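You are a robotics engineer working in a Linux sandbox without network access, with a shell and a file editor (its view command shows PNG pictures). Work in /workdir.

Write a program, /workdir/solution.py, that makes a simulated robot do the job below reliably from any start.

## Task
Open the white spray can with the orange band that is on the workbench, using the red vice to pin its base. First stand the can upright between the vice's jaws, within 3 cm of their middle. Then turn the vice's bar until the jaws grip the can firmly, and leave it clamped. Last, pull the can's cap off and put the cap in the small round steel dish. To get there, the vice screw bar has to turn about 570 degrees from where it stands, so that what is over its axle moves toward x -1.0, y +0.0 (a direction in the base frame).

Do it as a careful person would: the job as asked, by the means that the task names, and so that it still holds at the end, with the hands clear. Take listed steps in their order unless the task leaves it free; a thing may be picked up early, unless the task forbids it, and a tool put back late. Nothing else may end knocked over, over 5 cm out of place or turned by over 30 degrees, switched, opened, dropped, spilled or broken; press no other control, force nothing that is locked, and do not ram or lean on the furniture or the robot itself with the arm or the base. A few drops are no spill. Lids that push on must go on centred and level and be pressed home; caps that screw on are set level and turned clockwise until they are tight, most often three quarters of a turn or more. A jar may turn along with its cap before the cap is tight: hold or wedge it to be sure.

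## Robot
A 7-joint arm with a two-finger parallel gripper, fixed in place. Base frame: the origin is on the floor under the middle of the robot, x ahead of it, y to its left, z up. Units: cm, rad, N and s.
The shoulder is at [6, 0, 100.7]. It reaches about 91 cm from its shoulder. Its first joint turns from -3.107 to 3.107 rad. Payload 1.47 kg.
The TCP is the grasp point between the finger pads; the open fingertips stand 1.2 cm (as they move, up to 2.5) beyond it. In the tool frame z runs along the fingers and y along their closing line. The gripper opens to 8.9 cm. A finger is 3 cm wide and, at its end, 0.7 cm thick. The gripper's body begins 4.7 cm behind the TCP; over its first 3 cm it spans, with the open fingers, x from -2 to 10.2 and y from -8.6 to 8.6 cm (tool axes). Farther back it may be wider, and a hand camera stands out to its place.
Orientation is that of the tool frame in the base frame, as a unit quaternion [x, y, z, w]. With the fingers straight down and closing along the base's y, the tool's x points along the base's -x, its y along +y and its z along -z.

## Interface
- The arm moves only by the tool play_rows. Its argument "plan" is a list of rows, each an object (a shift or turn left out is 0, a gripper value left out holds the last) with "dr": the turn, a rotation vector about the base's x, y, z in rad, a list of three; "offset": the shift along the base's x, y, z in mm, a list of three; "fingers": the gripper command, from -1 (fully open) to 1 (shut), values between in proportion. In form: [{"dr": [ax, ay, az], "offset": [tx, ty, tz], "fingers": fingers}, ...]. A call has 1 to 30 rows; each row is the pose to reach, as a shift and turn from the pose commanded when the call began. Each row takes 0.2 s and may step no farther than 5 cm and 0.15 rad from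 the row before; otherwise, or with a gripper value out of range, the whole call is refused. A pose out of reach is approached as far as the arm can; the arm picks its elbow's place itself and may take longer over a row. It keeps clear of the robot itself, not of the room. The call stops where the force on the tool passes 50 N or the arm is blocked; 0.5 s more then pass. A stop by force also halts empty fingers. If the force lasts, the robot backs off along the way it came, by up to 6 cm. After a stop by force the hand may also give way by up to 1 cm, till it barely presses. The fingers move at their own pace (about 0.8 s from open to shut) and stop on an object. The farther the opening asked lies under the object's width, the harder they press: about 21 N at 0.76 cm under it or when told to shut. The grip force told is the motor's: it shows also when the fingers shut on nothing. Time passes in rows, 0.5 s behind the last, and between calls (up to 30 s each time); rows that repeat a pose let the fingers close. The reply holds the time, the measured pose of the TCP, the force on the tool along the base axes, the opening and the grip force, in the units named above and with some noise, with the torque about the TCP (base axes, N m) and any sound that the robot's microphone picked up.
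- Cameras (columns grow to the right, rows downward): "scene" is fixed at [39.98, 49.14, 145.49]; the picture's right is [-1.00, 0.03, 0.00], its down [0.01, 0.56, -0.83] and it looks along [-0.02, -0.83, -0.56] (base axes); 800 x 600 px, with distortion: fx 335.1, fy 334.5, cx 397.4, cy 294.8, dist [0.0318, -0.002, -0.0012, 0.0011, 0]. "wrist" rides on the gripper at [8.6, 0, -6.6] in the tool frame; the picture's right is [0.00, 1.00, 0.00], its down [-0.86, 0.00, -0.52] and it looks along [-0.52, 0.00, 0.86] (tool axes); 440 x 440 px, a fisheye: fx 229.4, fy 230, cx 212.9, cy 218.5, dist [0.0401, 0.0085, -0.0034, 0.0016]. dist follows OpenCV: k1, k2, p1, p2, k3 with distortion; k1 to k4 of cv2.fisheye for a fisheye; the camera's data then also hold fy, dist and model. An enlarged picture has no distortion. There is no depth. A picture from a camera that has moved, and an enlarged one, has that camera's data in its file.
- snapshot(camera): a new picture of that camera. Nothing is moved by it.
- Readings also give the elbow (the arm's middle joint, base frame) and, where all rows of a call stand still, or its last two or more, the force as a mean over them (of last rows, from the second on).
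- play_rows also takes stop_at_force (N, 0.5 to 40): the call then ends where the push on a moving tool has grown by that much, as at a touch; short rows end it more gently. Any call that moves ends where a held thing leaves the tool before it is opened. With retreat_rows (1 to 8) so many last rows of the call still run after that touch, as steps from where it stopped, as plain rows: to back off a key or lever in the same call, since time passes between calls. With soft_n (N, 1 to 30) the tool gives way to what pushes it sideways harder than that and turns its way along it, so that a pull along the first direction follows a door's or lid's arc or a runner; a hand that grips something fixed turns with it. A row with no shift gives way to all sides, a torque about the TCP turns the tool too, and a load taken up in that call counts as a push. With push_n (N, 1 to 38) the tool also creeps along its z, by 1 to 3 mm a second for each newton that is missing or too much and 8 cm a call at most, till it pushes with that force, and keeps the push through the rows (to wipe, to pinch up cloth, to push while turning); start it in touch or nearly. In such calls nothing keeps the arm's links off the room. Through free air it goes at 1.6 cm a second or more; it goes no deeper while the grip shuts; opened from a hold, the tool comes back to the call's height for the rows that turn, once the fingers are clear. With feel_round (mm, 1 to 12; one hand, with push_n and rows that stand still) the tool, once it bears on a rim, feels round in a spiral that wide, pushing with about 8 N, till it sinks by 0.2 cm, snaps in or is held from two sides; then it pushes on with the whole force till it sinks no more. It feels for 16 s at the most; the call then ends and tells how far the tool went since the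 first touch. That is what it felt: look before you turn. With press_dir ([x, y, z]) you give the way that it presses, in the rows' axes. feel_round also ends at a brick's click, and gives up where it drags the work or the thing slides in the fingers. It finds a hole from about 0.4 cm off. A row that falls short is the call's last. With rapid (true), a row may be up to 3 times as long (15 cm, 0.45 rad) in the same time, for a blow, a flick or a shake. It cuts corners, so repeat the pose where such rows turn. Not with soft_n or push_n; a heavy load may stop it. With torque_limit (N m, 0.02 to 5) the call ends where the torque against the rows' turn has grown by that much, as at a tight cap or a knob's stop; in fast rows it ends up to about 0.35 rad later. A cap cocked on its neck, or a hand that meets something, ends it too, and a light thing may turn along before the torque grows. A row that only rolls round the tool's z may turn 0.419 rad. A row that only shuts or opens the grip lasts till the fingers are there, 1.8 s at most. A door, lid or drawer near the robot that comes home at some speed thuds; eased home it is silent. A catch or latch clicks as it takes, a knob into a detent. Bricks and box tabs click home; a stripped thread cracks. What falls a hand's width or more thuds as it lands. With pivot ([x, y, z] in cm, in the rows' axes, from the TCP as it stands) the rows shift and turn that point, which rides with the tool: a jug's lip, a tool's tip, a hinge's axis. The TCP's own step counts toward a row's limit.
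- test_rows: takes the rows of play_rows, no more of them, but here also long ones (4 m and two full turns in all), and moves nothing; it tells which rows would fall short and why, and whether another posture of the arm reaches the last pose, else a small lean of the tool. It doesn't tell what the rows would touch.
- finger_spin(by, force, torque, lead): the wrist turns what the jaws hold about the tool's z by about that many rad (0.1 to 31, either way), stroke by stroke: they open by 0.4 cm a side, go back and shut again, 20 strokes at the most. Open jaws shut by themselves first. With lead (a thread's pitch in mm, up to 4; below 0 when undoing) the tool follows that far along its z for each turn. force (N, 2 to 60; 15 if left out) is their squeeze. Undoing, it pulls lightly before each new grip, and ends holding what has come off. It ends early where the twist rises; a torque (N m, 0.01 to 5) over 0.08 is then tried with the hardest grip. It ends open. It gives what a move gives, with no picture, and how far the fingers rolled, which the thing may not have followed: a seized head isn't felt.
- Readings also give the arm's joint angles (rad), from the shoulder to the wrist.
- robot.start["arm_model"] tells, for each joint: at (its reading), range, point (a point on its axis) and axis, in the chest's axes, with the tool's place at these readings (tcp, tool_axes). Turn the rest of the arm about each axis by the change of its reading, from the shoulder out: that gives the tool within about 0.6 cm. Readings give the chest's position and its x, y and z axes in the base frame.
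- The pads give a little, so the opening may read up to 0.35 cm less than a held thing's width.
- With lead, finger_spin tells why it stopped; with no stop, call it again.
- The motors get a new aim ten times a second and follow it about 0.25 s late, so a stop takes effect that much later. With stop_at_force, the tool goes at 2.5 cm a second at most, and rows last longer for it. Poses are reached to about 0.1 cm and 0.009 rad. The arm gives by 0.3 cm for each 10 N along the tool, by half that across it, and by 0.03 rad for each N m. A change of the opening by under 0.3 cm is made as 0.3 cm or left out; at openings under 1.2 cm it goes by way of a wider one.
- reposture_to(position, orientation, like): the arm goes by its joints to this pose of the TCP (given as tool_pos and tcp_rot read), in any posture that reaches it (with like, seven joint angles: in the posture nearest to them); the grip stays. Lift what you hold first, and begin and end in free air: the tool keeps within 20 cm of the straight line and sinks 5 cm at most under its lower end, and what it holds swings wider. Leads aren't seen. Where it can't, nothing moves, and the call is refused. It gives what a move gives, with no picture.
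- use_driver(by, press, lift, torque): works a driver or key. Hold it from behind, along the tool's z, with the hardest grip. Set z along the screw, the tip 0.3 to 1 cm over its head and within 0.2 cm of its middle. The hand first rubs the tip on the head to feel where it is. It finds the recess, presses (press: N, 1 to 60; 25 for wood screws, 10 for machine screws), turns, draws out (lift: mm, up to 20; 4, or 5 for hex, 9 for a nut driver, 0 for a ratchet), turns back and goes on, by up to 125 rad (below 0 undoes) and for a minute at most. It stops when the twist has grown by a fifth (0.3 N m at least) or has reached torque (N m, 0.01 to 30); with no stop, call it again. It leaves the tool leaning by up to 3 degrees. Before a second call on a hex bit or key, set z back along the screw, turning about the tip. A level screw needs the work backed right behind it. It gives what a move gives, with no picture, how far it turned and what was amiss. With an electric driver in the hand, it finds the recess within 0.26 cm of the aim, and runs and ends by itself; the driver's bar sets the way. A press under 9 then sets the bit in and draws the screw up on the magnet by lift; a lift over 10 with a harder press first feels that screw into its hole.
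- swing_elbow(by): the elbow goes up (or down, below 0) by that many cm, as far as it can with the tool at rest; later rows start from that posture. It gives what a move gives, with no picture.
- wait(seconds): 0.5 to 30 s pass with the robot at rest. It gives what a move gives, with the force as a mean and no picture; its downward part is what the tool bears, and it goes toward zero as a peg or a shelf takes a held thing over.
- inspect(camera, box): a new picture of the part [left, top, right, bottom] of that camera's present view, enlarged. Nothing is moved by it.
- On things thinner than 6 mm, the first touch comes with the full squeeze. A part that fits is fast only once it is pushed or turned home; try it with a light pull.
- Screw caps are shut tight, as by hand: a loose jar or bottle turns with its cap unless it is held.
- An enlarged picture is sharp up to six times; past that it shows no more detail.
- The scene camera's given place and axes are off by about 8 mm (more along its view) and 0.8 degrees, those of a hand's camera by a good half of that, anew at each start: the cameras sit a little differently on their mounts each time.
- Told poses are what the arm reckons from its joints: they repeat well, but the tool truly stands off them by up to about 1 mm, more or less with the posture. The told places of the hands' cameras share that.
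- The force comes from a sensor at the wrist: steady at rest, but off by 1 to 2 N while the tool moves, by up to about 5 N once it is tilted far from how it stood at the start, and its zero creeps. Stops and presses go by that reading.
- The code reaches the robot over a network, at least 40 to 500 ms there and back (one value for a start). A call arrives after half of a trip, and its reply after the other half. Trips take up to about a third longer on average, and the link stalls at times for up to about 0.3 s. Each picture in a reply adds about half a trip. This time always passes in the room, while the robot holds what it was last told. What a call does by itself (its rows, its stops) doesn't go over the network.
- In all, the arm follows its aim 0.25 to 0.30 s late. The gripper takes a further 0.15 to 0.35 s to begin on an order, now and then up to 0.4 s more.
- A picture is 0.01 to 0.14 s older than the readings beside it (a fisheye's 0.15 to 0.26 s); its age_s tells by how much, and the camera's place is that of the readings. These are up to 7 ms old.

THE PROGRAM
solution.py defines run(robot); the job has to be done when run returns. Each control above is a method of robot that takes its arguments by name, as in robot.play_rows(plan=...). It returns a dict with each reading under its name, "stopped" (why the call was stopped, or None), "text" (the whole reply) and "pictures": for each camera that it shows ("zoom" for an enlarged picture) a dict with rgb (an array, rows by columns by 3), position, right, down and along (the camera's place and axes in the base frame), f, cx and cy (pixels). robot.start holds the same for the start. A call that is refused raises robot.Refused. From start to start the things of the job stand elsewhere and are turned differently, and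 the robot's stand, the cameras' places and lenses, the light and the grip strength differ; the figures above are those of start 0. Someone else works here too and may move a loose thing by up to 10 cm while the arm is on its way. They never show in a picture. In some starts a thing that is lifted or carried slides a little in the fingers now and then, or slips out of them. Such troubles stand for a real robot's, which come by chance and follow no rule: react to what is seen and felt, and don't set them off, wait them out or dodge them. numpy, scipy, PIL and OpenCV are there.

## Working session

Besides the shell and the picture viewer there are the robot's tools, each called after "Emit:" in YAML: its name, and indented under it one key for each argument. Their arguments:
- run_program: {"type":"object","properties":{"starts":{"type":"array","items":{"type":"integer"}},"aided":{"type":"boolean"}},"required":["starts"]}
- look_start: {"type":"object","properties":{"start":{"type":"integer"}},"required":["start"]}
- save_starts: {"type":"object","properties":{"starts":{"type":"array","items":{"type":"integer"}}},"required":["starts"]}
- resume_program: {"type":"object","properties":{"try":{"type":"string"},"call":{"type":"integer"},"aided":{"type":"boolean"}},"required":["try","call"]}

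Start 0 reads:
t: 0.0
tool_pos: [20.96, -24.2, 128.15]
tcp_rot: [0.001, 1.0, 0.0, 0.0]
wrist_force: [0.0, 0.0, 0.0]
ft_torque: [0.0, 0.0, 0.0]
grip_width: 8.88
grip_force: 0.1
joint angles: [-1.009, -0.372, -0.005, 1.454, -0.002, 2.059, 2.129]
elbow: [2.9, 4.8, 129.9]
chest position: [-0.01, -0.0, 100.71]
chest axes: [[1.0, 0.0, 0.0], [0.0, 1.0, 0.0], [0.0, 0.0, 1.0]]
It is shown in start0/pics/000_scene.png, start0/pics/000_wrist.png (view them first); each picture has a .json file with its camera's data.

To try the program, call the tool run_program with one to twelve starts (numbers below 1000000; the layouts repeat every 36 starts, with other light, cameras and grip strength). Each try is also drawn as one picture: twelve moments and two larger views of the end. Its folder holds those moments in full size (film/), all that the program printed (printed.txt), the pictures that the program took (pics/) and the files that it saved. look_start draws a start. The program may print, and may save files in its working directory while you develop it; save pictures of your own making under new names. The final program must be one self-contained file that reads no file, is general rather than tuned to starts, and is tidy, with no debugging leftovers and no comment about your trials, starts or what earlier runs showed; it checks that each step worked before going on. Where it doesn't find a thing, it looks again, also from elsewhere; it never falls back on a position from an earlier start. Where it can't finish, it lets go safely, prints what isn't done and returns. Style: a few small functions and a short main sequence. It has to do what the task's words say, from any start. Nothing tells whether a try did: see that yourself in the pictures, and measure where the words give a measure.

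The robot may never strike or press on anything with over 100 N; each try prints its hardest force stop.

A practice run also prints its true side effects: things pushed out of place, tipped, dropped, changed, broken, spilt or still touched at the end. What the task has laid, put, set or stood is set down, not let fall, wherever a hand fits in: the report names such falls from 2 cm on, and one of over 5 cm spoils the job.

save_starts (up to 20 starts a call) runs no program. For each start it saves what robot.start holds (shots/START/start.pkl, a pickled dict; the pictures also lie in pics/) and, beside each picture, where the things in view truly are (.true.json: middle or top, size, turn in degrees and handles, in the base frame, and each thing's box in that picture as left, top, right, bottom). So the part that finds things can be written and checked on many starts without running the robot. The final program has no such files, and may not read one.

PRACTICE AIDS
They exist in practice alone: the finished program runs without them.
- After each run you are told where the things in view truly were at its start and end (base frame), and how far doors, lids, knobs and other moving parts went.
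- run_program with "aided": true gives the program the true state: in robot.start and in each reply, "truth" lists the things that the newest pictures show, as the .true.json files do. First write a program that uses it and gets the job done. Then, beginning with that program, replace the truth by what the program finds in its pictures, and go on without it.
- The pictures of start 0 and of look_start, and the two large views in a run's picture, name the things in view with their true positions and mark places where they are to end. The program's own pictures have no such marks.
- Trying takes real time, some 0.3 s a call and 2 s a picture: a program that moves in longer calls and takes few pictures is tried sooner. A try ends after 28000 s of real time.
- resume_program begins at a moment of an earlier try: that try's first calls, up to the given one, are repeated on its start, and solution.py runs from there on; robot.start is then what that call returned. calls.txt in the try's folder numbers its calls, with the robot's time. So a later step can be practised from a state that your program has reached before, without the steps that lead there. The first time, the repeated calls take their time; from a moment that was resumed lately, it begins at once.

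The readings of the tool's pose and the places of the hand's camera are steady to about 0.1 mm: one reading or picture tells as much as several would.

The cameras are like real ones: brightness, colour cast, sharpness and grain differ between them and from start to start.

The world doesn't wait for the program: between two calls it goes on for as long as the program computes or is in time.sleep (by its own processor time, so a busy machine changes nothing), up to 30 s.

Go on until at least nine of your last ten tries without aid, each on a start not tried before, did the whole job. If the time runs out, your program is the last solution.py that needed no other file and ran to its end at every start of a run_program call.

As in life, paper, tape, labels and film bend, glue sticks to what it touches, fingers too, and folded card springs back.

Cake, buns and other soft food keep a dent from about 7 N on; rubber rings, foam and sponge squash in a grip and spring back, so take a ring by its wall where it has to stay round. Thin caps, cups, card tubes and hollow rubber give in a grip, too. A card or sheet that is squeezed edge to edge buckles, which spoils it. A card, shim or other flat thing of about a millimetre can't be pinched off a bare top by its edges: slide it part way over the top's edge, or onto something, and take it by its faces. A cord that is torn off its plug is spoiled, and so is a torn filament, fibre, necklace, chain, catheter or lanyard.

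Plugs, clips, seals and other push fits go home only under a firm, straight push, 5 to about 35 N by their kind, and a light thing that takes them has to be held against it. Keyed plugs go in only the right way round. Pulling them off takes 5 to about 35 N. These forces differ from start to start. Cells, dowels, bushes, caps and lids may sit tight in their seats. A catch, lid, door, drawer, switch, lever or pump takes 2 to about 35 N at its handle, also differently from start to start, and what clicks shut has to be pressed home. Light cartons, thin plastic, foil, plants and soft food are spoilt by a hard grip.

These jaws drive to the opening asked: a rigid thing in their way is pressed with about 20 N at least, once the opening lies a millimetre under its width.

```bash
cd /workdir; ls -laR . | head -50; cat start0/pics/*.json; nproc; python3 -c "import cv2, scipy, numpy; print(cv2.__version__, scipy.__version__, numpy.__version__)"
```

```text
.:
total 16
drwxr-xr-x  4 agent agent 4096 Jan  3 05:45 .
drwxr-xr-x 22 root  root  4096 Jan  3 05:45 ..
drwxr-xr-x  2 agent agent 4096 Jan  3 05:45 pics
drwxr-xr-x  3 agent agent 4096 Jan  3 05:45 start0

./pics:
total 8
drwxr-xr-x 2 agent agent 4096 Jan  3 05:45 .
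drwxr-xr-x 4 agent agent 4096 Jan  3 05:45 ..

./start0:
total 12
drwxr-xr-x 3 agent agent 4096 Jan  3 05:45 .
drwxr-xr-x 4 agent agent 4096 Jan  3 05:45 ..
drwxr-xr-x 2 agent agent 4096 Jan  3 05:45 pics

./start0/pics:
total 732
drwxr-xr-x 2 agent agent   4096 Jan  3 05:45 .
drwxr-xr-x 3 agent agent   4096 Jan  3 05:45 ..
-rw-r--r-- 1 agent agent    273 Jan  1  1970 000_scene.json
-rw-r--r-- 1 agent agent 505514 Jan  1  1970 000_scene.png
-rw-r--r-- 1 agent agent    268 Jan  1  1970 000_wrist.json
-rw-r--r-- 1 agent agent 222504 Jan  1  1970 000_wrist.png
{"position": [39.98, 49.14, 145.49], "right": [-0.9997, 0.0259, 0.0], "down": [0.0146, 0.5638, -0.8258], "along": [-0.0214, -0.8255, -0.564], "f": 335.1, "cx": 397.4, "cy": 294.8, "fy": 334.5, "dist": [0.0318, -0.002, -0.0012, 0.0011, 0], "model": "radial", "age_s": 0.106}{"position": [12.33, -24.2, 134.76], "right": [0.0003, 1.0, -0.0004], "down": [0.857, -0.0001, 0.5154], "along": [0.5154, -0.0005, -0.857], "f": 229.4, "cx": 212.9, "cy": 218.5, "fy": 230.0, "dist": [0.0401, 0.0085, -0.0034, 0.0016], "model": "fisheye", "age_s": 0.21}2
4.12.0 1.16.1 2.3.5
```

View /workdir/start0/pics/000_scene.png

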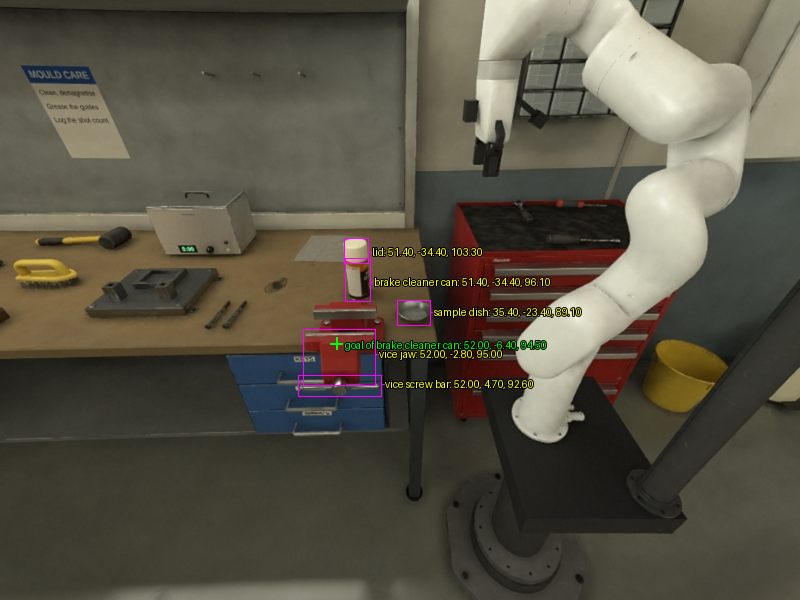

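View /workdir/start0/pics/000_wrist.png

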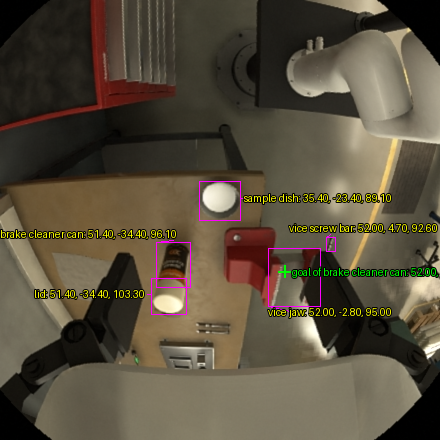

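Emit:
save_starts:
  starts: [0,1,2,3,4,5,6,7,8,9,10,11,12,13,14,15,16,17,18,19]

```text
shots/0: start.pkl, pics/000_scene.true.json, pics/000_wrist.true.json
shots/1: start.pkl, pics/000_scene.true.json, pics/000_wrist.true.json
shots/2: start.pkl, pics/000_scene.true.json, pics/000_wrist.true.json
shots/3: start.pkl, pics/000_scene.true.json, pics/000_wrist.true.json
shots/4: start.pkl, pics/000_scene.true.json, pics/000_wrist.true.json
shots/5: start.pkl, pics/000_scene.true.json, pics/000_wrist.true.json
shots/6: start.pkl, pics/000_scene.true.json, pics/000_wrist.true.json
shots/7: start.pkl, pics/000_scene.true.json, pics/000_wrist.true.json
shots/8: start.pkl, pics/000_scene.true.json, pics/000_wrist.true.json
shots/9: start.pkl, pics/000_scene.true.json, pics/000_wrist.true.json
shots/10: start.pkl, pics/000_scene.true.json, pics/000_wrist.true.json
shots/11: start.pkl, pics/000_scene.true.json, pics/000_wrist.true.json
shots/12: start.pkl, pics/000_scene.true.json, pics/000_wrist.true.json
shots/13: start.pkl, pics/000_scene.true.json, pics/000_wrist.true.json
shots/14: start.pkl, pics/000_scene.true.json, pics/000_wrist.true.json
shots/15: start.pkl, pics/000_scene.true.json, pics/000_wrist.true.json
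shots/16: start.pkl, pics/000_scene.true.json, pics/000_wrist.true.json
shots/17: start.pkl, pics/000_scene.true.json, pics/000_wrist.true.json
shots/18: start.pkl, pics/000_scene.true.json, pics/000_wrist.true.json
shots/19: start.pkl, pics/000_scene.true.json, pics/000_wrist.true.json
```

```bash
cd /workdir; ls -R shots | head -30; cat shots/0/pics/*.true.json
```

```text
shots:
0
1
10
11
12
13
14
15
16
17
18
19
2
3
4
5
6
7
8
9

shots/0:
pics
start.pkl

shots/0/pics:
000_scene.json
000_scene.png
000_scene.true.json
{"time_s": 0.0, "things": [{"name": "brake cleaner can", "centre": [51.4, -34.4, 96.1], "size": [6.6, 6.6, 16.2], "yaw": -91.0, "tilt": 0, "foot_top_z": [88.0, 104.1], "box": [345, 258, 370, 301]}, {"name": "vice jaw", "centre": [52.0, -2.8, 95.0], "moves": "slides", "axis": [0.0, 1.0, 0.0], "now": 7.2, "shut_open": [0.0, 8.0], "box": [303, 329, 375, 385]}, {"name": "vice screw bar", "centre": [52.0, 4.7, 92.6], "handles": [[52.0, 4.9, 92.6]], "moves": "turns", "axis": [0.0, 1.0, 0.0], "pivot": [52.0, 3.1, 92.6], "now": 4320.0, "shut_open": [0.0, 200.0], "box": [298, 375, 381, 396]}, {"name": "sample dish", "centre": [35.4, -23.4, 89.1], "size": [9.0, 8.8, 2.3], "yaw": -68.0, "tilt": 0, "foot_top_z": [88.0, 90.3], "box": [397, 300, 430, 325]}, {"name": "lid", "centre": [51.4, -34.4, 103.3], "size": [6.6, 6.6, 4.6], "yaw": -91.0, "tilt": 0, "foot_top_z": [101.0, 105.6], "box": [344, 238, 368, 263]}]}{"time_s": 0.0, "things": [{"name": "brake cleaner can", "centre": [51.4, -34.4, 96.1], "size": [6.6, 6.6, 16.2], "yaw": -91.0, "tilt": 0, "foot_top_z": [88.0, 104.1], "box": [156, 242, 190, 287]}, {"name": "vice jaw", "centre": [52.0, -2.8, 95.0], "moves": "slides", "axis": [0.0, 1.0, 0.0], "now": 7.2, "shut_open": [0.0, 8.0], "box": [268, 248, 320, 306]}, {"name":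 "vice screw bar", "centre": [52.0, 4.7, 92.6], "handles": [[52.0, 4.9, 92.6]], "moves": "turns", "axis": [0.0, 1.0, 0.0], "pivot": [52.0, 3.1, 92.6], "now": 4320.0, "shut_open": [0.0, 200.0], "box": [326, 237, 335, 251]}, {"name": "sample dish", "centre": [35.4, -23.4, 89.1], "size": [9.0, 8.8, 2.3], "yaw": -68.0, "tilt": 0, "foot_top_z": [88.0, 90.3], "box": [199, 181, 240, 220]}, {"name": "lid", "centre": [51.4, -34.4, 103.3], "size": [6.6, 6.6, 4.6], "yaw": -91.0, "tilt": 0, "foot_top_z": [101.0, 105.6], "box": [151, 278, 186, 314]}]}
```

Emit:
save_starts:
  starts: [20,21,22,23,24,25,26,27,28,29,30,31,32,33,34,35]

```text
shots/20: start.pkl, pics/000_scene.true.json, pics/000_wrist.true.json
shots/21: start.pkl, pics/000_scene.true.json, pics/000_wrist.true.json
shots/22: start.pkl, pics/000_scene.true.json, pics/000_wrist.true.json
shots/23: start.pkl, pics/000_scene.true.json, pics/000_wrist.true.json
shots/24: start.pkl, pics/000_scene.true.json, pics/000_wrist.true.json
shots/25: start.pkl, pics/000_scene.true.json, pics/000_wrist.true.json
shots/26: start.pkl, pics/000_scene.true.json, pics/000_wrist.true.json
shots/27: start.pkl, pics/000_scene.true.json, pics/000_wrist.true.json
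shots/28: start.pkl, pics/000_scene.true.json, pics/000_wrist.true.json
shots/29: start.pkl, pics/000_scene.true.json, pics/000_wrist.true.json
shots/30: start.pkl, pics/000_scene.true.json, pics/000_wrist.true.json
shots/31: start.pkl, pics/000_scene.true.json, pics/000_wrist.true.json
shots/32: start.pkl, pics/000_scene.true.json, pics/000_wrist.true.json
shots/33: start.pkl, pics/000_scene.true.json, pics/000_wrist.true.json
shots/34: start.pkl, pics/000_scene.true.json, pics/000_wrist.true.json
shots/35: start.pkl, pics/000_scene.true.json, pics/000_wrist.true.json
```

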